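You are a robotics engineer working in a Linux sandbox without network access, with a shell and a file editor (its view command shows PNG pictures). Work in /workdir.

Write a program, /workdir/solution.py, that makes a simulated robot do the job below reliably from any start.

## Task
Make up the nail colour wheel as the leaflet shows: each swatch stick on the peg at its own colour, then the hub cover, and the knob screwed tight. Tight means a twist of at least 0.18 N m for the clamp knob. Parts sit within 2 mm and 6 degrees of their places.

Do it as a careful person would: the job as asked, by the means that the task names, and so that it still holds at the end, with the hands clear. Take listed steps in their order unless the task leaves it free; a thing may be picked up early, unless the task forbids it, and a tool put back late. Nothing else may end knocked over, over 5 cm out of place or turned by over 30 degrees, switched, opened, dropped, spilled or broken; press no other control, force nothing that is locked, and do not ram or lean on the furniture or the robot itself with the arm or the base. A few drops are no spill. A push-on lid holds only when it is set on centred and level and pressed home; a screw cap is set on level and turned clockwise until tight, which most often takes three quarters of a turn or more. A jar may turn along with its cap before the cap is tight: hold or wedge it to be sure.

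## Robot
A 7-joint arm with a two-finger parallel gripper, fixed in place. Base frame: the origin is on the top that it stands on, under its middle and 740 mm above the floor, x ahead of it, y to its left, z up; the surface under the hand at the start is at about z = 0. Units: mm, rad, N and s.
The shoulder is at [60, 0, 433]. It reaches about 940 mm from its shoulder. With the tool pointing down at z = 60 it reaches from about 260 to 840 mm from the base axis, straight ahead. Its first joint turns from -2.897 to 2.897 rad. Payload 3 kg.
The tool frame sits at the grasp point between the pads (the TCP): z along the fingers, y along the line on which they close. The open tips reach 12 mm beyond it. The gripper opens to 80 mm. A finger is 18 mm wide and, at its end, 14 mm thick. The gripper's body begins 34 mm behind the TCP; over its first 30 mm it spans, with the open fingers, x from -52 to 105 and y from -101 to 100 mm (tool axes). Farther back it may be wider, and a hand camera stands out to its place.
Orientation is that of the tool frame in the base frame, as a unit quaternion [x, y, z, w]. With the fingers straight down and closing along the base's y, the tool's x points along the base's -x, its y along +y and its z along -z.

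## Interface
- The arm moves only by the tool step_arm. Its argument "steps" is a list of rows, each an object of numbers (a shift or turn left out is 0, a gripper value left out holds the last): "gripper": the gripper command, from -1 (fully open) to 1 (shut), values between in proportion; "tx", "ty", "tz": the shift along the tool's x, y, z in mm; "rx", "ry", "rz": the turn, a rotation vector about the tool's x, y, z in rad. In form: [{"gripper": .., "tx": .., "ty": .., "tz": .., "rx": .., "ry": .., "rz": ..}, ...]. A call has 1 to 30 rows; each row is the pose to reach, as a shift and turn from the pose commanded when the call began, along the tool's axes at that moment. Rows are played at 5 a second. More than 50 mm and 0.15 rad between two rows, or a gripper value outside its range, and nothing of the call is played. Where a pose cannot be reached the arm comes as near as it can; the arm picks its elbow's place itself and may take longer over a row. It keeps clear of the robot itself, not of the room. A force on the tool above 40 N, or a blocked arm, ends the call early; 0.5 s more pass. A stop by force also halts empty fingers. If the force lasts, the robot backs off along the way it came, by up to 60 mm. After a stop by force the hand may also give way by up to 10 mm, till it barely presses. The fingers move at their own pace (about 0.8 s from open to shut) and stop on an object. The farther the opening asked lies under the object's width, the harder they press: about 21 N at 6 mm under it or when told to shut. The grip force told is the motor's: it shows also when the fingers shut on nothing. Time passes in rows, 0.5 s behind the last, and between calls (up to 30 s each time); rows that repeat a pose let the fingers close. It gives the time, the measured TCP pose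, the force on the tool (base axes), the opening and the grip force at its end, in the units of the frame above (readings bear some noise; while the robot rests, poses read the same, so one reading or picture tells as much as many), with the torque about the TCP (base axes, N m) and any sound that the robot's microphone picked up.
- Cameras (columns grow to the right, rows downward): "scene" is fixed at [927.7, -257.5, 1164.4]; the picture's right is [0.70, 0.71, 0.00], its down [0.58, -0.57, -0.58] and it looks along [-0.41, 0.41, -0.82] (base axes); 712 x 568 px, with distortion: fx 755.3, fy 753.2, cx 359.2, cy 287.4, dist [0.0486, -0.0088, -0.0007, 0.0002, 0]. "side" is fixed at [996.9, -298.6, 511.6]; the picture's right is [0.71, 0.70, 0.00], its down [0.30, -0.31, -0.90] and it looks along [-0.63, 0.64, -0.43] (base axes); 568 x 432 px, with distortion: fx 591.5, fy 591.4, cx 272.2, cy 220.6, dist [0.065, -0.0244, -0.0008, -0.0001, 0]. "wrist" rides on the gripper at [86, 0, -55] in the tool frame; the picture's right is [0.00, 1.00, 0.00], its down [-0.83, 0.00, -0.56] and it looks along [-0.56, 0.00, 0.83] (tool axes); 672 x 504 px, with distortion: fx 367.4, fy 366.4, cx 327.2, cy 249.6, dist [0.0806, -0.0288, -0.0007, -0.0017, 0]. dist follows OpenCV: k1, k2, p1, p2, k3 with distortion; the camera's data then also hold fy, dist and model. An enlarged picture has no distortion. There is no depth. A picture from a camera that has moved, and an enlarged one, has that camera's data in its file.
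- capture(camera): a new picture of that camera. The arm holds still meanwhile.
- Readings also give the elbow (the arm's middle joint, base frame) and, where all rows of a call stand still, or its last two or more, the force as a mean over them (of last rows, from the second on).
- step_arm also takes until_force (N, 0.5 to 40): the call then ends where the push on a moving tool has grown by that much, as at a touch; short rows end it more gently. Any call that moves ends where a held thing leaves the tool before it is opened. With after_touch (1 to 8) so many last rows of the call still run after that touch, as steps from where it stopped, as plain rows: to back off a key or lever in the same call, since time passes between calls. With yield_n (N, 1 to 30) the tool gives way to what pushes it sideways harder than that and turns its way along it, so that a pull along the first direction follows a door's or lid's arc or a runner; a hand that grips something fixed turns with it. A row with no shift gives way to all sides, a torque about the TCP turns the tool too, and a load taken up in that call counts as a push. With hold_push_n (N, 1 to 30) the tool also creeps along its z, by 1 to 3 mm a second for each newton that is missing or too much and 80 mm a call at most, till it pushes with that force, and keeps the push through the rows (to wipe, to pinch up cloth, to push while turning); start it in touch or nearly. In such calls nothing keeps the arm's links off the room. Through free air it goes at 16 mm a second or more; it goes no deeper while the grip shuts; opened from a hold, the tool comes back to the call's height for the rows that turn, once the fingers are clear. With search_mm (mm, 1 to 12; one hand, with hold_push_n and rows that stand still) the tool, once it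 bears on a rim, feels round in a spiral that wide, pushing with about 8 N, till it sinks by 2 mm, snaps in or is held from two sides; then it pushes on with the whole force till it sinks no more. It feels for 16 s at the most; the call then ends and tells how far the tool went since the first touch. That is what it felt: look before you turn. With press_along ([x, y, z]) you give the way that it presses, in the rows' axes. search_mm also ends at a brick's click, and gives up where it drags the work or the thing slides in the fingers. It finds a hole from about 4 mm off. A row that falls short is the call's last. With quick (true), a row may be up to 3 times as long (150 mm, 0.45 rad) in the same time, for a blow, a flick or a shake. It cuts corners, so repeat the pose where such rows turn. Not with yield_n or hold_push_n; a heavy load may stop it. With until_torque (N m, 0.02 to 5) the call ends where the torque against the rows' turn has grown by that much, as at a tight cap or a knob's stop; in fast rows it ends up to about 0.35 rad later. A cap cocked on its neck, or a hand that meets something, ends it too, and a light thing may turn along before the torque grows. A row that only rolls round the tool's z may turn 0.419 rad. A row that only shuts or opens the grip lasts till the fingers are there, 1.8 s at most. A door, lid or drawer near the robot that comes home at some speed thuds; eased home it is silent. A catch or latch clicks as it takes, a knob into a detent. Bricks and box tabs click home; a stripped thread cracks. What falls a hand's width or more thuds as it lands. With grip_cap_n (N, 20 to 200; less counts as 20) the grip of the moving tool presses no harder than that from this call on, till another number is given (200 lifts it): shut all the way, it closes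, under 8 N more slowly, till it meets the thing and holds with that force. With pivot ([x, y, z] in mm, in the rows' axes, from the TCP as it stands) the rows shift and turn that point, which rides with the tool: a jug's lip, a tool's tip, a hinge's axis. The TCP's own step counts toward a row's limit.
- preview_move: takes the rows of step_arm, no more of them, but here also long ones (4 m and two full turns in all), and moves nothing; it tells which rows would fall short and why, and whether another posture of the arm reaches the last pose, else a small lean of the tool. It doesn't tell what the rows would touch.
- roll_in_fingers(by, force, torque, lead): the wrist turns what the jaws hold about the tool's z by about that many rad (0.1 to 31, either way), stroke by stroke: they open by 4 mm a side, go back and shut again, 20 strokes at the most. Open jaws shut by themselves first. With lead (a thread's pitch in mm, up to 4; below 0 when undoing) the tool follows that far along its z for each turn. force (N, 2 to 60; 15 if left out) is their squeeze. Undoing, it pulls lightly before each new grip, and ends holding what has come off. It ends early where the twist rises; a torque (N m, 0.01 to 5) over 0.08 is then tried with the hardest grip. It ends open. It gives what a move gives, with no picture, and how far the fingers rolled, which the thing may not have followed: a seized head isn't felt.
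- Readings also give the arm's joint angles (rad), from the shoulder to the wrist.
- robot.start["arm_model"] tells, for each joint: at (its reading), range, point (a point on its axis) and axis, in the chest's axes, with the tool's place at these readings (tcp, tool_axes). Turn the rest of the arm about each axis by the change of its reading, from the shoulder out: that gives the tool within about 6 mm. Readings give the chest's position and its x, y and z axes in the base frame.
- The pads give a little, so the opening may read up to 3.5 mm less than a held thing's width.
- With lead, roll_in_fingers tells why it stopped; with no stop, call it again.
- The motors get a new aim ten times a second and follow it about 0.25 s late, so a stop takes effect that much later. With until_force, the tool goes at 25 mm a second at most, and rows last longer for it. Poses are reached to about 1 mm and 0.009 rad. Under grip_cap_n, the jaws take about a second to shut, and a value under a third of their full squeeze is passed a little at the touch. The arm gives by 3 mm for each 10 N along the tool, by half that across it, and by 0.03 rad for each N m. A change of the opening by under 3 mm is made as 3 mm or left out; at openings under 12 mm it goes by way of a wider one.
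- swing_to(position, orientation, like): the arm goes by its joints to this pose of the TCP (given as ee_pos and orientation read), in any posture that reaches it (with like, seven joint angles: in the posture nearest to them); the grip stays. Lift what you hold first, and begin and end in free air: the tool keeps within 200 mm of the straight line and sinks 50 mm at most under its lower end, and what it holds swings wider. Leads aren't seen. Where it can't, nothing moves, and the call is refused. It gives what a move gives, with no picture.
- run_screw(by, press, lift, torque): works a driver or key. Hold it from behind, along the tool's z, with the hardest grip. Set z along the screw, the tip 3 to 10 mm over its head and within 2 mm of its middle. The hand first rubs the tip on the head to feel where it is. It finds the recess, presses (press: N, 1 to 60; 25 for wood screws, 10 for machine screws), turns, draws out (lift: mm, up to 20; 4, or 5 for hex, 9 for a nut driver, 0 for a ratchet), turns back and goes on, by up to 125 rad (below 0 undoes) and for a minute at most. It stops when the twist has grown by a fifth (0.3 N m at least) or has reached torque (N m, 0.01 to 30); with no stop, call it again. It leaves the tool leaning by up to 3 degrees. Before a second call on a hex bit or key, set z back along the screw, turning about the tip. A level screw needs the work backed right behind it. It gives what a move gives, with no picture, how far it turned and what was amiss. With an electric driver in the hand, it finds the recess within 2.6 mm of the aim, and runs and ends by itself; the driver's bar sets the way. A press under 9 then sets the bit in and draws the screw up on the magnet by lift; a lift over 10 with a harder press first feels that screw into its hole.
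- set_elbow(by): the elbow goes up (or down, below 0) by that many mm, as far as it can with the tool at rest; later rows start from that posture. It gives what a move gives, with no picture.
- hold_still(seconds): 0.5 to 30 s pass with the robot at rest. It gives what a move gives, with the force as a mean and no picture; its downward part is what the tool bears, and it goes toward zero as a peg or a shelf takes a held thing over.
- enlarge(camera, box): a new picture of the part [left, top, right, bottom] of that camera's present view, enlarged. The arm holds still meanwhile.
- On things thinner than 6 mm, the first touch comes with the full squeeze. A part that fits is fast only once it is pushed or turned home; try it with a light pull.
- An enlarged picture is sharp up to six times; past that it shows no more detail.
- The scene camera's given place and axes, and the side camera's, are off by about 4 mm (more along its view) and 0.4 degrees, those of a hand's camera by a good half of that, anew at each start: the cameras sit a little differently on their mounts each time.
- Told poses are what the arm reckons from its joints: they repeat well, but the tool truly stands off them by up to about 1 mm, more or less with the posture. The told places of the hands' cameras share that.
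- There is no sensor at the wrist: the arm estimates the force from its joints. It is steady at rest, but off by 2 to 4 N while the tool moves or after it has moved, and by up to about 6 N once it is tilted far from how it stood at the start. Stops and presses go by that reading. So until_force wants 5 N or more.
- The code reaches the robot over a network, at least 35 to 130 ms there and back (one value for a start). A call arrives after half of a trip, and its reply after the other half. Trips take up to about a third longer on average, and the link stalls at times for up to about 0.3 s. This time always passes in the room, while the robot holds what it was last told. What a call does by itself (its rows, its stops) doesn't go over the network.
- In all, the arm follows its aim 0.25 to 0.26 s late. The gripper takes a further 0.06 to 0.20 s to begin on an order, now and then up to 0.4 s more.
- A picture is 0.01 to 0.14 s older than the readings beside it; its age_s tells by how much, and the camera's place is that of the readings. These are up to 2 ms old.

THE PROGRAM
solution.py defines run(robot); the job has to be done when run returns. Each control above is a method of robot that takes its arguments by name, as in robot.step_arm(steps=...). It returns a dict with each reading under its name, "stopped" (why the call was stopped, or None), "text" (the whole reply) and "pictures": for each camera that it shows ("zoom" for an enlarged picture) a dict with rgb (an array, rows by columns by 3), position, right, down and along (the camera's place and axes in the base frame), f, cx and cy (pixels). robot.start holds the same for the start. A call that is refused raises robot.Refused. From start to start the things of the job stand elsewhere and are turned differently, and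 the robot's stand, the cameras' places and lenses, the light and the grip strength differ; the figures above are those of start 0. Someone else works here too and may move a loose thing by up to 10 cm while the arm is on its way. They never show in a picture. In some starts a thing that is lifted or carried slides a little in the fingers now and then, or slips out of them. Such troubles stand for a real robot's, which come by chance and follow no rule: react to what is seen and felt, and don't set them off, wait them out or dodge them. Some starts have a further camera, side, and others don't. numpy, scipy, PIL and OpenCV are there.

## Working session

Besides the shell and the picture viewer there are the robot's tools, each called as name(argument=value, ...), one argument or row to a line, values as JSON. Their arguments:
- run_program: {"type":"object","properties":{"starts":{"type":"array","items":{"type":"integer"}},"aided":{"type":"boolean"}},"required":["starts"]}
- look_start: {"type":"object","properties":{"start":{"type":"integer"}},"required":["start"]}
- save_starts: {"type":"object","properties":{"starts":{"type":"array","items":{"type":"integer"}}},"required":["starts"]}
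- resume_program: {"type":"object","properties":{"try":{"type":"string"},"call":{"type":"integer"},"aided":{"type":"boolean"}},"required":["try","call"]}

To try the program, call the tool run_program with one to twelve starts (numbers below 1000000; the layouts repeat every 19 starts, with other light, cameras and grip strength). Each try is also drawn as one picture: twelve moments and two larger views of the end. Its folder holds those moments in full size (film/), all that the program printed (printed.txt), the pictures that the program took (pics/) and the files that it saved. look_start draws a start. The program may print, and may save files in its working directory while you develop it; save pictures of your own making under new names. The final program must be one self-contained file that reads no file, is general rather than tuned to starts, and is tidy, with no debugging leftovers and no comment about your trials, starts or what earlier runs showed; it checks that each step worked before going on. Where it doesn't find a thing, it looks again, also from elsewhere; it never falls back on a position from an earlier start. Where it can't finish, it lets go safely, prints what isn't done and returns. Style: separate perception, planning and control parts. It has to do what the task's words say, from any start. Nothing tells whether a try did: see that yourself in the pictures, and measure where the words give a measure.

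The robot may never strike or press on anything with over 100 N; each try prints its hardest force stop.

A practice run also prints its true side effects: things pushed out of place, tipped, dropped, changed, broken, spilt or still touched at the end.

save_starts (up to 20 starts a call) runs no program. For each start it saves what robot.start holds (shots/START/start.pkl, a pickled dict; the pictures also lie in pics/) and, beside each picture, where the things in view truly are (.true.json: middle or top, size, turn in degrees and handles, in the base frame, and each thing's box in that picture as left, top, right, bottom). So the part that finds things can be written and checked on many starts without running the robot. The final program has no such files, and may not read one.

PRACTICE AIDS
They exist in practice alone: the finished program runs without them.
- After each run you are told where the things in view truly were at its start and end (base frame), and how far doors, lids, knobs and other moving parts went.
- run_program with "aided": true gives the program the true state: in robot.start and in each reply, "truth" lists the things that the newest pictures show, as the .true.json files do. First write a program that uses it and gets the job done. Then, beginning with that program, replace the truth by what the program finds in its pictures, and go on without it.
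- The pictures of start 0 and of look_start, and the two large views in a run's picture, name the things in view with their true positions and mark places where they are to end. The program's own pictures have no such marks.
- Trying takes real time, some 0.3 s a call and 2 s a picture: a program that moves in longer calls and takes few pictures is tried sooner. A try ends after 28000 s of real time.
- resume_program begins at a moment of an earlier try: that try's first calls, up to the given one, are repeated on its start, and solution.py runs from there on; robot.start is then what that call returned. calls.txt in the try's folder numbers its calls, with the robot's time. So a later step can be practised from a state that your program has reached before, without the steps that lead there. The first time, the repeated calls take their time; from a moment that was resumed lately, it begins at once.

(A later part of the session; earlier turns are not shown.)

```bash
cd /workdir && cat src/p3_control.py && cat src/p4_job.py
```

```text
# ======================================================================================
# Control
# ======================================================================================

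class Trouble(Exception):
    """A step did not work."""


class Arm:
    """Moves the tool through poses, and takes pictures with the hand's camera."""

    ROWS_PER_CALL = 20

    def __init__(self, robot):
        self.robot = robot
        self.reading = robot.start
        self.aim = self.pose
        self.mount = np.eye(4)

    @property
    def pose(self):
        return frame(self.reading["ee_pos"], Rotation.from_quat(self.reading["orientation"]).as_rotvec())

    @property
    def opening(self):
        return self.reading["width"]

    @property
    def torque(self):
        return self.reading["ft_torque"][2]

    @property
    def twist(self):
        return twist(self.aim, -self.reading["joint angles"][6])

    def rows(self, poses, opening=None):
        """The rows for these poses. Past half a turn, the rotation vector goes on growing."""
        grip = {} if opening is None else {"gripper": 1 - 2 * float(opening) / FULL_OPENING}
        rows, before = [], np.zeros(3)
        for pose in poses:
            shift, turn = np.split(difference(self.aim, pose), 2)
            if np.linalg.norm(turn - before) > np.pi:
                turn = turn * (1 - 2 * np.pi / np.linalg.norm(turn))
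            rows.append(dict(zip(("tx", "ty", "tz", "rx", "ry", "rz"), np.r_[shift, turn].tolist()), **grip))
            before = turn
        return rows

    def path(self, goals, stride):
        return interpolate(self.aim, self.reading["joint angles"][6], goals, stride)

    def note(self, reading, aim):
        """Keeps track of the commanded pose, from which rows count. Tells whether the tool is at `aim`."""
        self.reading = reading
        error = difference(aim, self.pose)
        arrived = not reading["stopped"] and close(aim, self.pose, 2.5, 0.03)
        shift_gain = 0.2 if arrived else 1.0
        turn_gain = 0.1 if np.linalg.norm(error[3:]) < 0.012 else 1.0
        self.aim = aim @ frame(shift_gain * error[:3], turn_gain * error[3:])
        return arrived

    def reaches(self, *goals):
        poses = self.path(goals, 60.0)
        poses = [poses[i] for i in np.unique(np.linspace(0, len(poses) - 1, 30).round().astype(int))]
        try:
            return "every row is in reach" in self.robot.preview_move(steps=self.rows(poses))["text"]
        except self.robot.Refused:
            return False

    def move(self, *goals, opening=None, stride=40.0, **guards):
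        """Goes through the poses in straight lines. Tells whether nothing stopped the tool."""
        poses = self.path(goals, stride)
        for first in range(0, max(len(poses) - 1, 1), self.ROWS_PER_CALL):
            part = poses[first:first + self.ROWS_PER_CALL + 1]
            self.note(self.robot.step_arm(steps=self.rows(part + part[-1:], opening), **guards), part[-1])
            if self.reading["stopped"] or not close(part[-1], self.pose, 15.0, 0.12):
                return False
        return True

    def go(self, *goals, **options):
        """A move that has to arrive."""
        for way in (goals, goals[-1:], goals[-1:]):
            if not self.move(*way, **options):
                break
            if close(goals[-1], self.pose, 2.5, 0.03):
                return
        raise Trouble("the arm did not get there: " + (self.reading["stopped"] or "out of reach"))

    def grip(self, opening):
        self.note(self.robot.step_arm(steps=self.rows([self.aim] * 2, opening)), self.aim)

    def roll(self, by, rate, pitch=0.0, **guards):
        """Turns the tool clockwise about its axis, `rate` rad a row, following a thread of this pitch."""
        count = int(abs(by) / rate) + 1
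        poses = [self.aim @ frame((0, 0, pitch * turn / (2 * np.pi)), (0, 0, turn))
                 for turn in by * np.arange(1, count + 1) / count]
        return self.note(self.robot.step_arm(steps=self.rows(poses + poses[-1:]), **guards), poses[-1])

    def feel(self, push, width):
        """Presses straight down and feels round in a spiral until the held part sinks."""
        down = (-self.aim[2, :3]).tolist()
        self.note(self.robot.step_arm(steps=self.rows([self.aim] * 5), hold_push_n=push, search_mm=width,
                                      press_along=down), self.aim)

    def raise_elbow(self):
        self.note(self.robot.set_elbow(by=400.0), self.aim)

    def look(self):
        """A picture of the hand's camera, with the fingers masked out."""
        view = View(self.robot.capture(camera="wrist")["pictures"]["wrist"], self.mount)
        return view.without([apply(self.pose, finger) for finger in fingers(self.opening)], 0.3)


class Job:
    """The steps of the job, and what is known of the things on the table."""

    ATTEMPTS = 7
    STROKES = 16

    def __init__(self, robot):
        self.robot = robot
        self.arm = Arm(robot)
        self.wheel = None
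        self.open_space = None
        self.surveys = 0
        self.parts = {}
        self.homes = {}
        self.held = None
        self.seated = []
        self.tight = False

    # ---- getting about

    def route(self, goal):
        """The way to a pose, in one or two legs: up, across and down. The hand turns and climbs only
        in the open space over the wheel."""
        first, last = (at_height(pose, max(pose[2, 3], CARRY_HEIGHT)) for pose in (self.arm.aim, goal))
        low = min(first[2, 3], last[2, 3]) < SURVEY_HEIGHT - 20
        if low and (abs(wrap(hand_yaw(last) - hand_yaw(first))) > 0.4 or abs(first[2, 3] - last[2, 3]) > 80):
            before, after = (hand_pose((*self.open_space, pose[2, 3]), hand_yaw(pose)) for pose in (first, last))
            return [[first, before], [after, last, goal]]
        return [[first, last, goal]]

    def travel(self, goal, **options):
        for number, leg in enumerate(self.route(goal)):
            if number:
                self.arm.raise_elbow()
            self.arm.go(*leg, **options)

    # ---- looking

    def locate_wheel(self):
        """Spots the wheel with any camera, and makes sure of it from a safe height."""
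        pictures = self.robot.start["pictures"]
        self.arm.go(at_height(self.arm.pose, max(SURVEY_HEIGHT, self.arm.pose[2, 3])))
        for lookout in lookouts(self.arm.pose[:3, 3]):
            spots = [spot for picture in pictures.values() for spot in spot_wheel(View(picture))]
            for _, place in sorted(spots, key=lambda spot: -spot[0])[:2]:
                self.arm.move(within_reach(looking_at(place[:3, 3], hand_yaw(self.arm.aim), 450.0, -0.3)))
                for likeness, wheel in spot_wheel(self.arm.look(), place[:2, 3], 150.0, 2.0):
                    if likeness > 0.68:
                        self.wheel, self.open_space = wheel, within_reach(wheel)[:2, 3]
                        return
            self.arm.move(lookout)
            pictures = {camera: self.robot.capture(camera=camera)["pictures"][camera] for camera in pictures}
        raise Trouble("the wheel was not found")

    def calibrate(self):
        """Looks at the wheel from four sides, to learn its pose and how the hand's camera sits."""
        sights = []
        for yaw in np.tile(sweep(self.wheel[:3, 3], 4), 3):
            self.travel(looking_at(self.wheel[:3, 3] + 10 * unit(yaw) + [0, 0, 15], yaw, 190.0))
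            view = self.arm.look()
            fit = fit_empty_wheel(view, self.wheel)
            if fit.rating > 0.65:
                self.wheel = fit.pose
                sights = sights[-3:] + [(view.told, fit.pose)]
                mount, wheel, misfit = calibrate(sights)
                if len(sights) == 4 and misfit < 0.8:
                    self.arm.mount, self.wheel = mount, wheel
                    return
        raise Trouble("the wheel was not seen well enough to measure it")

    def survey(self):
        """Looks all round for the parts that are not yet on the wheel, each time from other places."""
        names = [name for name in SHAPES if name not in self.seated]
        centre, sightings = np.r_[self.open_space, 0.0], []
        turn, outward = ((0.0, 30.0), (0.4, 130.0), (-0.4, -70.0))[self.surveys % 3]
        self.surveys += 1
        for yaw in sweep(centre, 6)[::-1] + turn:
            self.travel(within_reach(hand_pose(centre + [0, 0, SURVEY_HEIGHT] + outward * unit(yaw), yaw, 0.08)))
            view = self.arm.look()
            sightings += sight_parts(view, {SHAPES[name] for name in names}, view.eye + 220 * unit(yaw), 270.0)
        self.parts.update(name_parts([(doubt, name, pose) for doubt, name, pose in sightings
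                                      if name in names and not in_a_seat(pose, self.wheel, self.seated)], self.parts))

    def see_wheel(self, view):
        """Measures the wheel anew. If it is not in this view, it is sought from farther off."""
        wheel = track_wheel(view, self.wheel, self.seated)
        if wheel is not None:
            self.wheel = wheel
            return
        for yaw, distance in zip(hand_yaw(self.arm.aim) + np.array([0.0, 2.1, 4.2]), (260.0, 300.0, 230.0)):
            self.travel(within_reach(looking_at(self.wheel[:3, 3], yaw, distance)))
            wheel = find_wheel(self.arm.look(), self.wheel, self.seated)
            if wheel is not None:
                self.wheel = wheel
                break
        raise Trouble("the wheel was not seen where it had been")

    def see_held(self, name):
        """Measures the part in the fingers and the wheel in one picture."""
        view = self.arm.look()
        fit = fit_held(view.without([post_solid(self.wheel)]), SHAPES[name], self.arm.pose, self.held)
        if fit.quality < 0.6:
            raise Trouble("it was not made out in the fingers")
        self.held = inverse(self.arm.pose) @ fit.pose
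        self.see_wheel(view.without(solids(name, fit.pose)))

    def inspect(self):
        """Looks at the wheel from two sides, and strikes off the parts that are not in their seats."""
        views = []
        for yaw in sweep(self.wheel[:3, 3], 2):
            self.travel(looking_at(self.wheel[:3, 3] + [0, 0, 20], yaw, 200.0), opening=FULL_OPENING)
            views.append(self.arm.look())
            self.see_wheel(views[-1])
        for name in [name for name in self.seated if name in COLOURS]:
            fit_seated([view.without([post_solid(self.wheel)]) for view in views], name, self.wheel)

    # ---- taking

    def choose_grasp(self, name):
        for grasp in grasps(name, self.parts[name]):
            if self.arm.reaches(*sum(self.route(backed(grasp, 60.0)), []), backed(grasp, -2.0)):
                return grasp
        raise Trouble("it is out of reach")

    def take(self, name):
        if name not in self.parts:
            self.survey()
            if name not in self.parts:
                raise Trouble("it was not found")
        opening = grip_width(name) + 14.0
        self.travel(hand_pose((*self.open_space, CARRY_HEIGHT), hand_yaw(grasps(name, self.parts[name])[0])))
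        self.arm.raise_elbow()
        self.travel(backed(self.choose_grasp(name), 60.0), opening=opening)
        views = [self.arm.look()]
        part = None if name in self.homes else identify(views[0], name, self.parts)
        if part is None:
            self.arm.go(next(pose for pose in (self.arm.aim @ frame((0, side, -20.0)) for side in (45.0, -45.0, 0.0))
                             if self.arm.reaches(pose)))
            views = [view.without([post_solid(self.wheel)]) for view in (*views, self.arm.look())]
            fit = identify_askew(views, name, apply(self.parts[name], SHAPES[name].middle), 70.0)
            part = fit and fit.pose
        if part is None:
            del self.parts[name]
            raise Trouble("it was not where it had been")
        self.parts[name] = part
        self.homes.setdefault(name, part)
        grasp = self.choose_grasp(name)
        self.arm.go(backed(grasp, 50.0), backed(grasp, 18.0))
        self.arm.move(grasp, stride=4.0, until_force=8.0)
        if not close(grasp, self.arm.pose, 5.5, 0.05):
            raise Trouble("the fingers met something beside it")
        self.arm.grip(0.0)
        if abs(self.arm.opening + 1.0 - grip_width(name)) > 2.5:
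            self.arm.grip(opening)
            raise Trouble("the fingers did not close on it")
        self.held = held_pose(name, part, self.arm.pose)
        clear, away = lifting(self.arm.aim)
        self.arm.go(clear, stride=10.0)
        self.arm.go(away)

    # ---- putting on

    def lower(self, name):
        """Lowers the held part into its seat, feeling round for the peg or post if it catches."""
        def shortfall():
            return self.arm.pose[2, 3] - goal[2, 3]

        goal = placing(name, self.wheel, self.held, hand_yaw(self.arm.aim))
        self.arm.go(raised(goal, {"cover": 38.0, "knob": 12.0}.get(name, 10.0)))
        self.arm.move(raised(goal, 0.3), stride=4.0 if name == "cover" else 2.0, until_force=6.0)
        if shortfall() > 1.5:
            self.arm.feel(6.0, 3.0)
        if shortfall() > (5.0 if name == "knob" else 1.5):
            self.arm.go(raised(self.arm.aim, 12.0), stride=6.0)
            raise Trouble("it did not go down into its seat")

    def release(self, name):
        self.arm.grip(grip_width(name) + 5.0)
        self.parts[name], self.held = self.arm.pose @ self.held, None
        self.arm.go(raised(self.arm.aim, 14.0), stride=7.0)
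        self.arm.go(at_height(self.arm.aim, CARRY_HEIGHT))

    def put_on(self, name):
        yaw = azimuth(self.wheel[:3, 3])
        self.travel(at_height(placing(name, self.wheel, self.held, yaw), CARRY_HEIGHT + 20 * (name not in COLOURS)))
        self.see_held(name)
        self.travel(raised(placing(name, self.wheel, self.held, yaw), 45.0 if name == "cover" else 22.0))
        self.see_held(name)
        self.lower(name)
        self.release(name)
        view = self.arm.look()
        self.see_wheel(view.without(solids(name, self.parts[name])))
        if not sits_right(view, name, self.wheel):
            raise Trouble("it does not sit right")
        self.seated.append(name)

    def assemble(self, name):
        for attempt in range(self.ATTEMPTS):
            try:
                if self.held is None:
                    self.take(name)
                self.put_on(name)
                return
            except Trouble as trouble:
                print(f"{name}: {trouble}")
                if self.held is not None and self.arm.opening < grip_width(name) - 5.0:
                    self.parts[name], self.held = self.arm.pose @ self.held, None
        raise Trouble(f"{name} could not be put on")

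    # ---- tightening

    def see_knob(self):
        """Measures the wheel, and tells how far the knob still stands above its seat."""
        view = self.arm.look()
        self.see_wheel(view.without(solids("knob", self.parts["knob"])))
        gap = knob_gap(view, self.wheel)
        if gap is None:
            raise Trouble("the knob was not made out on its post")
        self.parts["knob"] = raised(seat(self.wheel, "knob"), gap)
        return gap

    def stroke(self):
        """Turns the knob by one stroke of the wrist and lets go. Once the knob resists, the hand goes on
        slowly and bears down, so that the wheel cannot turn along. Tells the twist that was felt."""
        self.arm.grip(0.0)
        if abs(self.arm.opening + 1.0 - grip_width("knob")) > 2.5:
            raise Trouble("the fingers did not close on the knob")
        self.arm.roll(STROKE - 0.8, 0.3, THREAD_PITCH, until_torque=0.3)
        if self.arm.reading["stopped"]:
            self.arm.roll(0.8, 0.06, hold_push_n=8.0, until_torque=MOST_TORQUE)
        loaded, limited = self.arm.torque, self.arm.reading["stopped"]
        j7 = self.arm.reading["joint angles"][6]
        self.arm.grip(grip_width("knob") + 14.0)
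        print(f"   held {loaded - self.arm.torque:.2f} spring {(self.arm.reading['joint angles'][6] - j7) / 0.03:.2f} {bool(limited)}")
        return MOST_TORQUE if limited else loaded - self.arm.torque

    def tighten(self):
        self.travel(at_height(winding_grasp(self.wheel, 0.0), CARRY_HEIGHT), opening=grip_width("knob") + 14.0)
        gap, firm = self.see_knob(), 0
        for _ in range(self.STROKES):
            self.arm.go(winding_grasp(self.wheel, gap))
            torque = self.stroke()
            self.arm.roll(self.arm.twist + WRIST_MIDDLE - STROKE / 2, 0.4)
            gap = self.see_knob()
            firm += gap < 0.5 and torque > TIGHT_TORQUE
            if firm == 2:
                self.tight = True
                return
        raise Trouble("the knob did not get tight")
```

```bash
cd /workdir && cat src/p1_see.py
```

```text
# ======================================================================================
# Perception
# ======================================================================================

class View:
    """A picture with its camera. `mount` corrects the camera's told pose."""

    def __init__(self, picture, mount=np.eye(4)):
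        self.image = np.asarray(picture["rgb"], np.float32)
        axes = np.column_stack([picture["right"], picture["down"], picture["along"]])
        self.told = frame(picture["position"], Rotation.from_matrix(axes).as_rotvec())
        self.pose = self.told @ mount
        self.focal = np.array([picture["f"], picture.get("fy", picture["f"])], float)
        self.centre = np.array([picture["cx"], picture["cy"]], float)
        self.distortion = np.array(picture.get("dist", np.zeros(5)), float)
        self.clear = np.zeros(self.image.shape[:2], np.uint8)
        self.clear[3:-3, 3:-3] = 1

    @property
    def eye(self):
        return self.pose[:3, 3]

    def project(self, points):
        local = (np.asarray(points, float) - self.eye) @ self.pose[:3, :3]
        depth = np.maximum(local[..., 2], 1.0)
        x, y = local[..., 0] / depth, local[..., 1] / depth
        k1, k2, p1, p2, k3 = self.distortion
        r2 = np.minimum(x * x + y * y, 2.5)
        gain = 1 + r2 * (k1 + r2 * (k2 + r2 * k3))
        bent = np.stack([x * gain + 2 * p1 * x * y + p2 * (r2 + 2 * x * x),
                         y * gain + 2 * p2 * x * y + p1 * (r2 + 2 * y * y)], -1)
        return np.clip(bent * self.focal + self.centre, -2e4, 2e4)

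    def pixels_per_mm(self, points):
        return self.focal[0] / np.maximum((points - self.eye) @ self.pose[:3, 2], 1.0)

    def sample(self, pixels, layer=None):
        """The values of the picture, or of a layer of its size, at these pixels."""
        layer = self.image if layer is None else layer
        grid = np.atleast_2d(pixels[..., 0]), np.atleast_2d(pixels[..., 1])
        values = cv2.remap(layer, *(g.astype(np.float32) for g in grid), cv2.INTER_LINEAR)
        return values.reshape(pixels.shape[:-1] + layer.shape[2:])

    def shows(self, points):
        return self.sample(self.project(points), self.clear) > 0

    def colour(self, points):
        """The median colour of those of the points that are in sight, or None."""
        seen = self.shows(points)
        return np.median(self.sample(self.project(points))[seen], axis=0) if seen.sum() > 2 else None

    def without(self, bodies, margin=1.0):
        """This view with what lies behind some convex solids masked out."""
        view = copy(self)
        view.clear = self.clear.copy()
        for points in bodies:
            outline = cv2.convexHull(np.round(self.project(points)).astype(np.int32))
            width = min(margin * self.pixels_per_mm(points.mean(0)), 20.0)
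            cv2.fillConvexPoly(view.clear, outline, 0)
            cv2.polylines(view.clear, [outline], True, 0, int(2 * width) + 1)
        return view

    def from_above(self, middle, half, height, step):
        """The square round `middle` on a level plane: its points, colours and mask of sight."""
        line = np.arange(-half, half + step / 2, step)
        x, y = np.meshgrid(middle[0] + line, middle[1] + line)
        points = np.stack([x, y, np.full_like(x, height)], -1)
        pixels = self.project(points)
        blur = 0.4 * step * self.pixels_per_mm(points.mean((0, 1)))
        smooth = cv2.GaussianBlur(self.image, (0, 0), float(np.clip(blur, 0.3, 4.0)))
        return points, self.sample(pixels, smooth), self.sample(pixels, self.clear)


@dataclass
class Edges:
    """Points on a thing's edges, in its own frame. `outward` points across the edge;
    `sign` is 1 where the inner side is the brighter one, -1 the darker one, 0 either."""
    point: np.ndarray
    tangent: np.ndarray
    outward: np.ndarray
    sign: np.ndarray
    feature: np.ndarray

    @staticmethod
    def of(feature, point, tangent, outward, sign, keep=True):
        point = np.asarray(point, float)
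        count = len(point)
        edges = Edges(point, np.broadcast_to(tangent, point.shape), np.broadcast_to(outward, point.shape),
                      np.full(count, sign), np.full(count, feature, "U12"))
        return edges[np.broadcast_to(keep, count)]

    @staticmethod
    def join(pieces):
        return Edges(*map(np.concatenate, zip(*(vars(piece).values() for piece in pieces))))

    def __getitem__(self, keep):
        return Edges(*(column[keep] for column in vars(self).values()))


def circle_edges(feature, eye, radius, z, sign, count, facing=(-1.0, 1.0)):
    """A level circle, or the part whose outer side faces the eye within the given cosines."""
    outward = unit((np.arange(count) + 0.5) * 2 * np.pi / count)
    point = radius * outward + [0, 0, z]
    sight = eye - point
    cosine = np.sum(sight * outward, 1) / np.linalg.norm(sight, axis=1)
    return Edges.of(feature, point, np.cross([0, 0, 1], outward), outward, sign,
                    (cosine >= facing[0]) & (cosine <= facing[1]))


def sight_radius(eye, points, z):
    """How far from the axis the lines of sight to some points pass at a height."""
    passing = points + (eye - points) * (z - points[:, 2:]) / (eye[2] - points[:, 2:])
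    return np.hypot(passing[:, 0], passing[:, 1])


def wheel_edges(eye):
    pieces = [circle_edges("hub", eye, HUB_RADIUS - BEVEL / 2, SEAT_Z - BEVEL, 1, 120, (-1, -0.03)),
              circle_edges("rim", eye, RIM_INNER, SEAT_Z - BEVEL, -1, 120, (0.05, 1)),
              circle_edges("rim", eye, RIM_OUTER - BEVEL / 2, SEAT_Z - BEVEL, 0, 120, (-1, -0.3))]
    for index, side in product(range(len(COLOURS)), (-1, 1)):
        along = unit((index + 0.5) * SECTOR + side * DIVIDER_HALF_ANGLE)
        point = np.arange(43.0, 71.0, 3.0)[:, None] * along + [0, 0, FLOOR_Z]
        radius = sight_radius(eye, point, SEAT_Z)
        pieces.append(Edges.of("divider", point, along, side * np.cross([0, 0, 1], along), 1,
                               (radius > HUB_RADIUS + 2) & (radius < RIM_INNER - 2)))
    return Edges.join(pieces)


def nail_edges(eye):
    """The outline of the nail's front, which is half of an ellipsoid."""
    pole = (eye - NAIL_MIDDLE) / NAIL_AXES
    size = np.linalg.norm(pole)
    first = np.cross([1.0, 0.0, 0.0], pole)
    first /= np.linalg.norm(first)
    second = np.cross(pole / size, first)
    angle = np.linspace(0, 2 * np.pi, 40, endpoint=False)[:, None]
    ring = pole / size ** 2 + np.sqrt(1 - size ** -2) * (np.cos(angle) * first + np.sin(angle) * second)
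    tangent = (np.cos(angle) * second - np.sin(angle) * first) * NAIL_AXES
    outward = ring / NAIL_AXES
    return Edges.of("nail", NAIL_MIDDLE + ring * NAIL_AXES, tangent / np.linalg.norm(tangent, axis=1)[:, None],
                    outward / np.linalg.norm(outward, axis=1)[:, None], 0, ring[:, 0] > -0.2)


def stick_edges(eye):
    across = np.linspace(-3.0, 3.0, 5)
    end_z = BEVEL - BAR_THICKNESS if eye[0] < BAR_END else 0.0
    pieces = [circle_edges("hole", eye, HOLE_RADIUS, 0.0, -1, 14), nail_edges(eye),
              Edges.of("end", [(BAR_END, y, end_z) for y in across], (0, 1, 0), (-1, 0, 0), 1),
              Edges.of("root", [(NAIL_ROOT, y, 0.0) for y in across], (0, 1, 0), (1, 0, 0), 0)]
    for side in (-1, 1):
        z = BEVEL - BAR_THICKNESS if side * eye[1] > BAR_HALF_WIDTH else 0.0
        points = [(x, side * BAR_HALF_WIDTH, z) for x in np.arange(-3.0, 46.0, 3.0)]
        pieces.append(Edges.of("side", points, (1, 0, 0), (0, side, 0), 1))
    return Edges.join(pieces)


def unsigned(outline):
    """The outline of a thing that may be brighter or darker than what is behind it."""
    return lambda eye: replace(edges := outline(eye), sign=0 * edges.sign)


def only(outline, *features):
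    return lambda eye: (edges := outline(eye))[np.isin(edges.feature, features)]


def cover_edges(eye):
    disc_z = -BOSS_HEIGHT - BEVEL
    return Edges.join([circle_edges("disc", eye, COVER_RADIUS - BEVEL, disc_z, 0, 60, (-1, -0.03)),
                       circle_edges("disc", eye, COVER_RADIUS - BEVEL, disc_z, 1, 60, (0.1, 1)),
                       circle_edges("boss", eye, BOSS_RADIUS - BEVEL, -BEVEL, 1, 36, (0.1, 1)),
                       circle_edges("bore", eye, BORE_RADIUS, 0.0, -1, 20)])


def knob_edges(eye):
    skirt = circle_edges("skirt", eye, KNOB_RADIUS, -KNOB_GRIP_HEIGHT, 0, 48, (0.15, 1))
    collar = circle_edges("skirt", eye, COLLAR_RADIUS, -KNOB_HEIGHT, 0, 28, (0.15, 1))
    return Edges.join([circle_edges("top", eye, KNOB_RADIUS, 0.0, -1, 48, (-1, 0.0)),
                       skirt[sight_radius(eye, skirt.point, -KNOB_HEIGHT) > COLLAR_RADIUS],
                       collar[sight_radius(eye, collar.point, -KNOB_GRIP_HEIGHT) > KNOB_RADIUS]])


@dataclass
class Matches:
    """Where a view shows the edges of a thing."""
    view: View
    edges: Edges
    pixel: np.ndarray
    normal: np.ndarray
    scale: np.ndarray
    strength: np.ndarray

    @property
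    def found(self):
        return self.strength > 0.018

    def errors(self, pose):
        """How far, in mm, the thing's edges at this pose lie from the ones seen. The nail's
        outline counts for less, since its sheen blurs it."""
        offset = self.view.project(apply(pose, self.edges.point)) - self.pixel
        return np.sum(offset * self.normal, 1) / self.scale * np.where(self.edges.feature == "nail", 0.6, 1.0)


def edges_in_view(view, outline, pose):
    """A thing's edges that are in sight, with their pixels and outward normals in the picture."""
    edges = outline(apply(inverse(pose), view.eye))
    edges = edges[view.shows(apply(pose, edges.point))] if len(edges.point) else edges
    pixel = view.project(apply(pose, edges.point))
    along = view.project(apply(pose, edges.point + 0.2 * edges.tangent)) - pixel
    across = view.project(apply(pose, edges.point + 0.2 * edges.outward)) - pixel
    normal = along[:, ::-1] * [-1, 1] / (np.linalg.norm(along, axis=1)[:, None] + 1e-9)
    return edges, pixel, normal * np.where(np.sum(normal * across, 1) < 0, -1, 1)[:, None]


def edge_strength(slope, sign):
    """The strength of an edge from the outward slopes of the three colours."""
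    rise = slope @ np.array([0.25, 0.3, 0.45], np.float32)
    return np.linalg.norm(slope, axis=-1) * (sign * rise <= 0)


def match_edges(view, outline, pose, reach):
    """Looks for each edge up to `reach` mm to either side of where the pose puts it."""
    edges, pixel, normal = edges_in_view(view, outline, pose)
    scale = view.pixels_per_mm(apply(pose, edges.point))
    if len(pixel) == 0:
        return Matches(view, edges, pixel, normal, scale, np.zeros(0))
    span = max(reach * float(np.median(scale)), 2.0)
    steps = np.arange(-np.ceil(span) - 2, np.ceil(span) + 2.1, 0.5)
    line = pixel[:, None] + steps[:, None] * normal[:, None]
    along = normal[:, None, ::-1] * [-1, 1]
    profile = np.mean([view.sample(line + shift * along) for shift in (-1.5, -0.5, 0.5, 1.5)], axis=0)
    slope = 2 * gaussian_filter1d(profile, 1.6, axis=1, order=1) / (profile.mean(1, keepdims=True) + 25)
    strength = edge_strength(slope, edges.sign[:, None])
    before, at, after = strength[:, :-2], strength[:, 1:-1], strength[:, 2:]
    peak = (at >= before) & (at > after) & (np.abs(steps[1:-1]) <= span)
    rating = peak * at * np.exp(-(steps[1:-1] / span) ** 2)
    best = np.arange(len(pixel)), rating.argmax(1)
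    curve = np.minimum(before[best] - 2 * at[best] + after[best], -1e-6)
    offset = steps[1:-1][best[1]] + np.clip(0.25 * (before[best] - after[best]) / curve, -0.25, 0.25)
    return Matches(view, edges, pixel + offset[:, None] * normal, normal, scale, peak[best] * at[best])


@dataclass
class Fit:
    """A fitted pose. Of its edges, the share `in_sight` could be looked for; of those, the pictures
    bear out the share `quality` in all, and `support` by feature. `evidence` grows with the number
    and the contrast of the edges borne out."""
    pose: np.ndarray
    quality: float = 0.0
    in_sight: float = 0.0
    evidence: float = 0.0
    support: dict = field(default_factory=dict)

    @property
    def rating(self):
        return self.quality * min(1.0, self.in_sight / 0.8)

    def bears_out(self, **least):
        return all(self.support.get(feature, 0.0) >= share for feature, share in least.items())


def judge(views, outline, pose):
    """How well some views bear a pose out."""
    features, strength, total = [], [], 0
    for view in views:
        matches = match_edges(view, outline, pose, 1.2)
        good = matches.found & (np.abs(matches.errors(pose)) < np.maximum(0.45, 0.9 / matches.scale))
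        features.append(matches.edges.feature)
        strength.append(good * matches.strength)
        total += len(outline(apply(inverse(pose), view.eye)).point)
    features, strength = np.concatenate(features), np.concatenate(strength)
    if len(features) < 8:
        return Fit(pose)
    names, counts = np.unique(features, return_counts=True)
    shares = [float(np.mean(strength[features == name] > 0)) for name in names]
    clarity = [np.mean((strength / (strength + 0.08))[features == name]) for name in names]
    return Fit(pose, float(np.average(shares, weights=counts ** 0.5)), len(features) / total,
               float(clarity @ counts ** 0.5), dict(zip(map(str, names), shares)))


def fit_pose(views, outline, guess, spread, reaches=(2.5, 1.5, 0.8)):
    """Refines a pose. `spread` tells how far it may be off along and about the thing's axes."""
    spread = np.array(spread, float)
    free = np.flatnonzero(spread)

    def moved(values):
        change = np.zeros(6)
        change[free] = values * spread[free]
        return guess @ frame(change[:3], change[3:])

    def errors(values):
        pose = moved(values)
        return np.concatenate([matches.errors(pose) for matches in matched])

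    values = np.zeros(len(free))
    for reach in reaches:
        matched = [match_edges(view, outline, moved(values), reach) for view in views]
        found = np.concatenate([matches.found for matches in matched])
        if found.sum() < 8:
            return Fit(guess)
        noise = np.maximum(0.2 * reach, 0.3 / np.concatenate([matches.scale for matches in matched]))
        for _ in range(5):
            error = errors(values)
            slopes = np.column_stack([errors(values + 1e-3 * step) - error for step in np.eye(len(free))]) / 1e-3
            weight = found / (noise ** 2 + error ** 2) / 3
            values = values - np.linalg.solve(slopes.T @ (weight[:, None] * slopes) + np.eye(len(free)),
                                              slopes.T @ (weight * error) + values)
    return judge(views, outline, moved(values))


def best_nearby(view, outline, guess, changes, blur):
    """Of the poses `guess @ change`, the one whose edges meet the most edges in the picture."""
    edges, _, normal = edges_in_view(view, outline, guess)
    if len(normal) < 8:
        return guess
< truncated lines 315-336 >
...     maps[index, 1] = cv2.dilate(aligned * inside, np.ones((3, 3), np.uint8))
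    for index in range(directions):
        maps[index, -1] = maps[(index + directions // 2) % directions, 1]
        maps[index, 0] = np.maximum(maps[index, 1], maps[index, -1])
    return points, maps


def search_outline(view, shape, height, middle, half, count, step=1.25, directions=24):
    """Level poses, best first, at which a view shows a shape within a square of a level plane."""
    pad, tile = int(90 / step), int(shape.tile / step)
    points, maps = edge_maps(view, middle, half + pad * step, height, step, directions)
    best, best_yaw = np.zeros(points.shape[:2], np.float32), np.zeros(points.shape[:2])
    last = len(points) - pad
    for top, left, yaw in product(range(pad, last, tile), range(pad, last, tile), shape.yaws):
        bottom, right = min(top + tile, last), min(left + tile, last)
        centre = points[(top + bottom) // 2, (left + right) // 2]
        pose = level(centre, yaw) @ frame(-np.array(shape.middle))
        edges = shape.outline(apply(inverse(pose), view.eye))
        rays = apply(pose, edges.point) - view.eye
        on_plane = view.eye + rays * (height - view.eye[2]) / rays[:, 2:]
        shifts = np.clip(np.round((on_plane - centre)[:, :2] / step), -pad, pad).astype(int)
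        angles = np.arctan2(edges.outward[:, 1], edges.outward[:, 0]) + yaw
        indices = np.round(angles * directions / (2 * np.pi)).astype(int) % directions
        score = sum(maps[index, sign][top + y:bottom + y, left + x:right + x]
                    for (x, y), index, sign in zip(shifts, indices, edges.sign)) / len(shifts)
        best_yaw[top:bottom, left:right][score > best[top:bottom, left:right]] = yaw
        best[top:bottom, left:right] = np.maximum(best[top:bottom, left:right], score)
    return [level(points[spot], best_yaw[spot]) @ frame(-np.array(shape.middle))
            for spot in peaks(best, 0.3, int(11 / step), count)]


def peaks(score, least, spacing, count):
    """The places (row, column) of a map's highest separate peaks."""
    score, places = score.copy(), []
    while len(places) < count and score.max() > least:
        row, column = np.unravel_index(score.argmax(), score.shape)
        places.append((row, column))
        cv2.circle(score, (int(column), int(row)), spacing, 0.0, -1)
    return places


def tint(colours):
    """Brightness and two colour contrasts, on a scale on which the light only adds a constant."""
    red, green, blue = np.moveaxis(np.log(np.asarray(colours, np.float32) + 0.12), -1, 0)
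    return np.stack([0.25 * (red + green + blue), red - green, 0.5 * (red + green) - blue], -1)


def spot_wheel(view, middle=(300.0, 0.0), half=850.0, step=3.0):
    """The likeliest places of the ring of colours in a view, as (likeness, pose)."""
    points, colours, clear = view.from_above(middle, half, FLOOR_Z + 3, step)
    tints = tint(colours / max(np.percentile(view.image, 90), 1.0))
    line = np.arange(-round(RIM_INNER / step), round(RIM_INNER / step) + 1) * step
    x, y = np.meshgrid(line, line)
    ring = ((np.hypot(x, y) > HUB_RADIUS + 3) & (np.hypot(x, y) < RIM_INNER - 3)).astype(np.float32)
    mean_of = ring / ring.sum()
    variance = np.sum(cv2.filter2D(tints ** 2, -1, mean_of) - cv2.filter2D(tints, -1, mean_of) ** 2, -1)
    seen = cv2.filter2D(clear.astype(np.float32), -1, mean_of) > 0.6
    best, best_yaw = np.zeros(seen.shape, np.float32), np.zeros(seen.shape)
    for yaw in np.arange(0, 2 * np.pi, SECTOR / 3):
        sector = np.round((yaw - np.arctan2(y, x)) / SECTOR).astype(int) % len(COLOURS)
        pattern = tint(list(COLOURS.values()))[sector]
        pattern = pattern - np.sum(pattern * mean_of[..., None], (0, 1))
        pattern /= np.sqrt(np.sum(pattern ** 2 * mean_of[..., None]))
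        score = sum(cv2.filter2D(tints[..., k], -1, pattern[..., k] * mean_of) for k in range(3))
        score *= seen / np.sqrt(np.maximum(variance, 0) + 0.03)
        best_yaw[score > best] = yaw
        best = np.maximum(best, score)
    return [(float(best[spot]), level(points[spot] * [1, 1, 0], best_yaw[spot]))
            for spot in peaks(best, 0.55, int(60 / step), 3)]


def nearby(shift, turn=0.0, steps=4):
    """Level changes of pose on a grid of shifts and turns up to the given sizes."""
    shifts = np.linspace(-shift, shift, 2 * steps + 1)
    turns = np.linspace(-turn, turn, 5) if turn else [0.0]
    return [level((x, y, 0.0), yaw) for x, y, yaw in product(shifts, shifts, turns)]


def past_parts(view, wheel, seated):
    """The view without the wheel's post and the parts that are on the wheel."""
    return view.without([post_solid(wheel), *(solid for name in seated for solid in solids(name, seat(wheel, name)))])


def fit_empty_wheel(view, guess):
    """The wheel's fit in a view that shows all of it, from a rough guess."""
    spots = spot_wheel(view, guess[:2, 3], 150.0, 2.0)
    if not spots:
        return Fit(guess)
    guess = best_nearby(past_parts(view, spots[0][1], []), wheel_edges, spots[0][1], nearby(5.0, 0.1), 1.0)
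    return fit_pose([past_parts(view, guess, [])], wheel_edges, guess,
                    (4, 4, 3, 0.008, 0.008, 0.05), (3.0, 2.0, 1.2, 0.8))


def calibrate(sights):
    """The hand camera's mount, the wheel's pose and the misfit in mm, from pairs of the camera's
    told pose and the wheel's pose seen from it. The wheel stands level on the table."""
    start = level(sights[-1][1][:3, 3] * [1, 1, 0], heading(sights[-1][1]))
    spread = np.array([3, 3, 3, 0.005, 0.005, 0.005, 50, 50, 0.1])
    noise = np.array([0.25, 0.25, 0.25, 0.002, 0.002, 0.001])

    def poses(values):
        change = values * spread
        return frame(change[:3], change[3:6]), start @ level((*change[6:8], 0.0), change[8])

    def misfits(values):
        mount, wheel = poses(values)
        return np.array([difference(wheel, told @ mount @ inverse(told) @ seen) for told, seen in sights])

    best = least_squares(lambda values: np.r_[values, np.ravel(misfits(values) / noise)], np.zeros(9)).x
    return *poses(best), max(np.abs(misfits(best)[:, :3]).max(), np.abs(best[:6]).max() / 5)


@dataclass(frozen=True)
class Shape:
    """What is needed to find one kind of loose part."""
    outline: callable
    thickness: float
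    supports: tuple = (BOARD_TOP, 0.0)
    yaws: tuple = (0.0,)
    middle: tuple = (0.0, 0.0, 0.0)
    tile: float = 40.0
    least: float = 0.74
    play: tuple = (1.5, 0.5, 1.0, 0.01, 0.02, 0.0)


STICK = Shape(stick_edges, BAR_THICKNESS, supports=(RAIL_TOP, BOARD_TOP, 0.0), yaws=tuple(np.arange(72) * np.pi / 36),
              middle=(38.0, 0.0, 0.0), tile=300.0, play=(1.5, 0.5, 1.0, 0.03, 0.03, 0.01))
COVER = Shape(cover_edges, COVER_HEIGHT, least=0.7)
KNOB = Shape(knob_edges, KNOB_HEIGHT, least=0.8)
SHAPES = {**dict.fromkeys(COLOURS, STICK), "cover": COVER, "knob": KNOB}


def find_parts(view, shape, middle, half, count):
    """Fits of the parts of one shape that a view shows within a square, best first."""
    spread = (3.0, 3.0, 1.0, 0.0, 0.0, 0.08 if len(shape.yaws) > 1 else 0.0)
    fits = [fit_pose([view], shape.outline, guess, spread, (2.5, 1.5)) for support in shape.supports
            for guess in search_outline(view, shape, support + shape.thickness, middle, half, count)]
    found = {}
    for fit in sorted(fits, key=lambda fit: -fit.rating):
        place = apply(fit.pose, shape.middle)
        pixel = view.project(place)
        if fit.rating >= shape.least and all(apart(pixel, other) > 12 * view.pixels_per_mm(place) for other in found):
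            found[tuple(pixel)] = fit
    return list(found.values())


def colour_mismatch(view, pose):
    """How unlike each of the colours a stick's nail is, allowing for shade and gloss."""
    nail = view.colour(apply(pose, [(x, y, 2.0) for x in np.arange(55.0, 70.0, 2.0) for y in (-3.5, -1.2, 1.2, 3.5)]))
    bar = view.colour(apply(pose, [(x, y, 0.0) for x in np.arange(36.0, 49.0, 2.0) for y in (-2.0, 0.0, 2.0)]))
    if nail is None or bar is None:
        return {}
    paint = (np.array(list(COLOURS.values())) * [1.0, 1.04, 1.12]) ** 2.2
    mismatch = [np.linalg.norm((np.exp(shade) * (paint + gloss)) ** (1 / 2.2) - nail / (bar + 1), axis=1)
                + 0.06 * shade ** 2
                for shade, gloss in product(np.linspace(-1.8, 1.2, 21), (0.01, 0.025, 0.05, 0.08, 0.12))]
    return dict(zip(COLOURS, np.min(mismatch, axis=0)))


def may_be(view, pose, name):
    """Whether a stick's nail may have this colour."""
    mismatch = colour_mismatch(view, pose)
    return bool(mismatch) and mismatch[name] < min(mismatch.values()) + 0.1


def sight_parts(view, shapes, middle, half):
    """What a view shows within a square, as (doubt, name, pose) for each name that a part may have."""
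    sightings = []
    for shape in shapes:
        for fit in find_parts(view, shape, middle, half, 14 if shape is STICK else 3):
            names = (colour_mismatch(view, fit.pose) if shape is STICK
                     else {name: 0.0 for name in SHAPES if SHAPES[name] is shape})
            sightings += [(mismatch + 0.5 * (1 - fit.rating), name, fit.pose) for name, mismatch in names.items()]
    return sightings


def same_part(a, b):
    """Whether two sightings are of one part, though they may differ about its height."""
    return apart(a[:3, 3], b[:3, 3]) < 32 and abs(apply(inverse(a), b[:3, 3])[1]) < 14


def in_a_seat(pose, wheel, seated):
    return any(close(at_height(pose, 0.0), at_height(seat(wheel, name), 0.0), 10.0, 0.15) for name in seated)


def name_parts(sightings, last_known):
    """Gives each name to one part at most, the clearest cases first."""
    def doubt(sighting):
        value, name, pose = sighting
        return value - 0.12 * (name in last_known and same_part(last_known[name], pose))

    named = {}
    for sighting in sorted(sightings, key=doubt):
        _, name, pose = sighting
        if doubt(sighting) < 0.3 and name not in named and not any(same_part(pose, other) for other in named.values()):
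            named[name] = pose
    return named


def colours_agree(view, wheel):
    """Whether the colours in sight fit this turn of the wheel better than any other."""
    white, seen = max(np.percentile(view.image, 90), 1.0), {}
    for index in range(len(COLOURS)):
        colour = view.colour(apply(wheel, [radius * unit(side - index * SECTOR) + [0, 0, FLOOR_Z] for radius, side
                                           in product(np.arange(50.0, 68.0, 3.0), (-0.18, -0.15, 0.15, 0.18))]))
        if colour is not None:
            seen[index] = tint(colour / white)
    if len(seen) < 3:
        return False
    paints = tint(list(COLOURS.values()))
    unlike = [np.var(np.array(list(seen.values())) - np.roll(paints, turn, axis=0)[list(seen)], axis=0).sum()
              for turn in range(len(COLOURS))]
    return np.argmin(unlike) == 0


def track_wheel(view, guess, seated):
    """The wheel's pose near a guess, or None."""
    for shift in (0.0, 5.0, 14.0):
        pose = best_nearby(past_parts(view, guess, seated), wheel_edges, guess,
                           nearby(shift, shift / 150, 6 if shift else 0), shift / 7)
        fit = fit_pose([past_parts(view, pose, seated)], wheel_edges, pose,
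                       (2.0, 2.0, 0.5, 0.002, 0.002, 0.02), (2.0, 1.2, 0.7))
        if fit.bears_out(divider=0.6, rim=0.45) and colours_agree(past_parts(view, fit.pose, seated), fit.pose):
            return level(fit.pose[:3, 3], heading(fit.pose))
    return None


def find_wheel(view, guess, seated):
    """The wheel's pose, or None, where it may have been shifted and turned a good way from a guess."""
    rims = search_outline(view, Shape(only(wheel_edges, "hub", "rim"), 0.0, middle=(0.0, 0.0, SEAT_Z)),
                          SEAT_Z, guess[:2, 3], 130.0, 2)
    for place, turn in product([*rims, guess], sorted(np.arange(-6, 7) * 0.12, key=abs)):
        wheel = track_wheel(view, level(place[:3, 3], heading(guess) + turn), seated)
        if wheel is not None:
            return wheel
    return None


def identify(view, name, last_known):
    """The pose of a part in a close view of where it was last seen, or None."""
    shape = SHAPES[name]
    named = name_parts(sight_parts(view, [shape], apply(last_known[name], shape.middle), 60.0), last_known)
    if name not in named:
        return None
    return fit_pose([view], shape.outline, named[name], (1.0, 1.0, 0.5, 0.0, 0.0, 0.02), (1.2, 0.7)).pose


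def identify_askew(views, name, near, half):
    """The fit of a part that may lie tilted and at any height, from views that differ, or None."""
    shape = replace(SHAPES[name], outline=unsigned(SHAPES[name].outline))
    spread = (3.0, 3.0, 8.0, 0.1, 0.2, 0.08 if name in COLOURS else 0.0)
    fits = []
    for view, support in product(views, np.arange(0.0, 45.0, 7.0)):
        for guess in search_outline(view, shape, support + shape.thickness, near, half, 8):
            fit = fit_pose([view], shape.outline, guess, spread, (3.0, 2.0, 1.2))
            if fit.quality > 0.6 and (name not in COLOURS or may_be(view, fit.pose, name)):
                fits.append(fit_pose(views, shape.outline, fit.pose, spread, (4.0, 2.5, 1.5, 0.8)))
    return max((fit for fit in fits if fit.rating > 0.7), key=lambda fit: fit.evidence, default=None)


def fit_held(view, shape, hand, held):
    """The fit of a part in the fingers, where it may have slid down or tipped."""
    outline = unsigned(shape.outline)
    slides = [frame((0, 0, z)) for z in np.arange(-9.0, 4.0, 0.5)]
    guesses = [best_nearby(view, outline, hand @ tipped(held, tip), slides, 0.5) for tip in np.linspace(-0.5, 0.5, 29)]
    stayed, *slipped = (fit_pose([view], outline, guess, shape.play, (1.5, 1.0, 0.6)) for guess in [hand @ held, *guesses])
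    best = max(slipped, key=lambda fit: fit.evidence)
    return stayed if stayed.evidence > 0.93 * best.evidence else best


def fit_seated(views, name, wheel):
    """How well some views bear out that a part is in its seat."""
    outline = unsigned(only(stick_edges, "nail", "root", "side") if name in COLOURS else SHAPES[name].outline)
    return fit_pose(views, outline, seat(wheel, name), (0.4, 0.4, 0.3, 0.0, 0.0, 0.01), (1.2, 0.7))


def knob_gap(view, wheel):
    """How far above its seat the knob stands on the post, or None if it is not seen there.
    Only its top counts, since the cover mirrors its foot."""
    outline, place = unsigned(only(knob_edges, "top")), seat(wheel, "knob")
    fit = max((fit_pose([view], outline, raised(place, z), (0.2, 0.2, 1.5, 0.0, 0.0, 0.0), (1.5, 0.8))
               for z in np.arange(-1.0, 15.0, 1.5)), key=lambda fit: fit.evidence)
    return fit.pose[2, 3] - place[2, 3] if fit.quality > 0.6 else None


def sits_right(view, name, wheel):
    if name == "knob":
        gap = knob_gap(view, wheel)
        return gap is not None and gap < THREAD_TRAVEL + 1.5
    return fit_seated([view.without([post_solid(wheel)])], name, wheel).quality > 0.7
```

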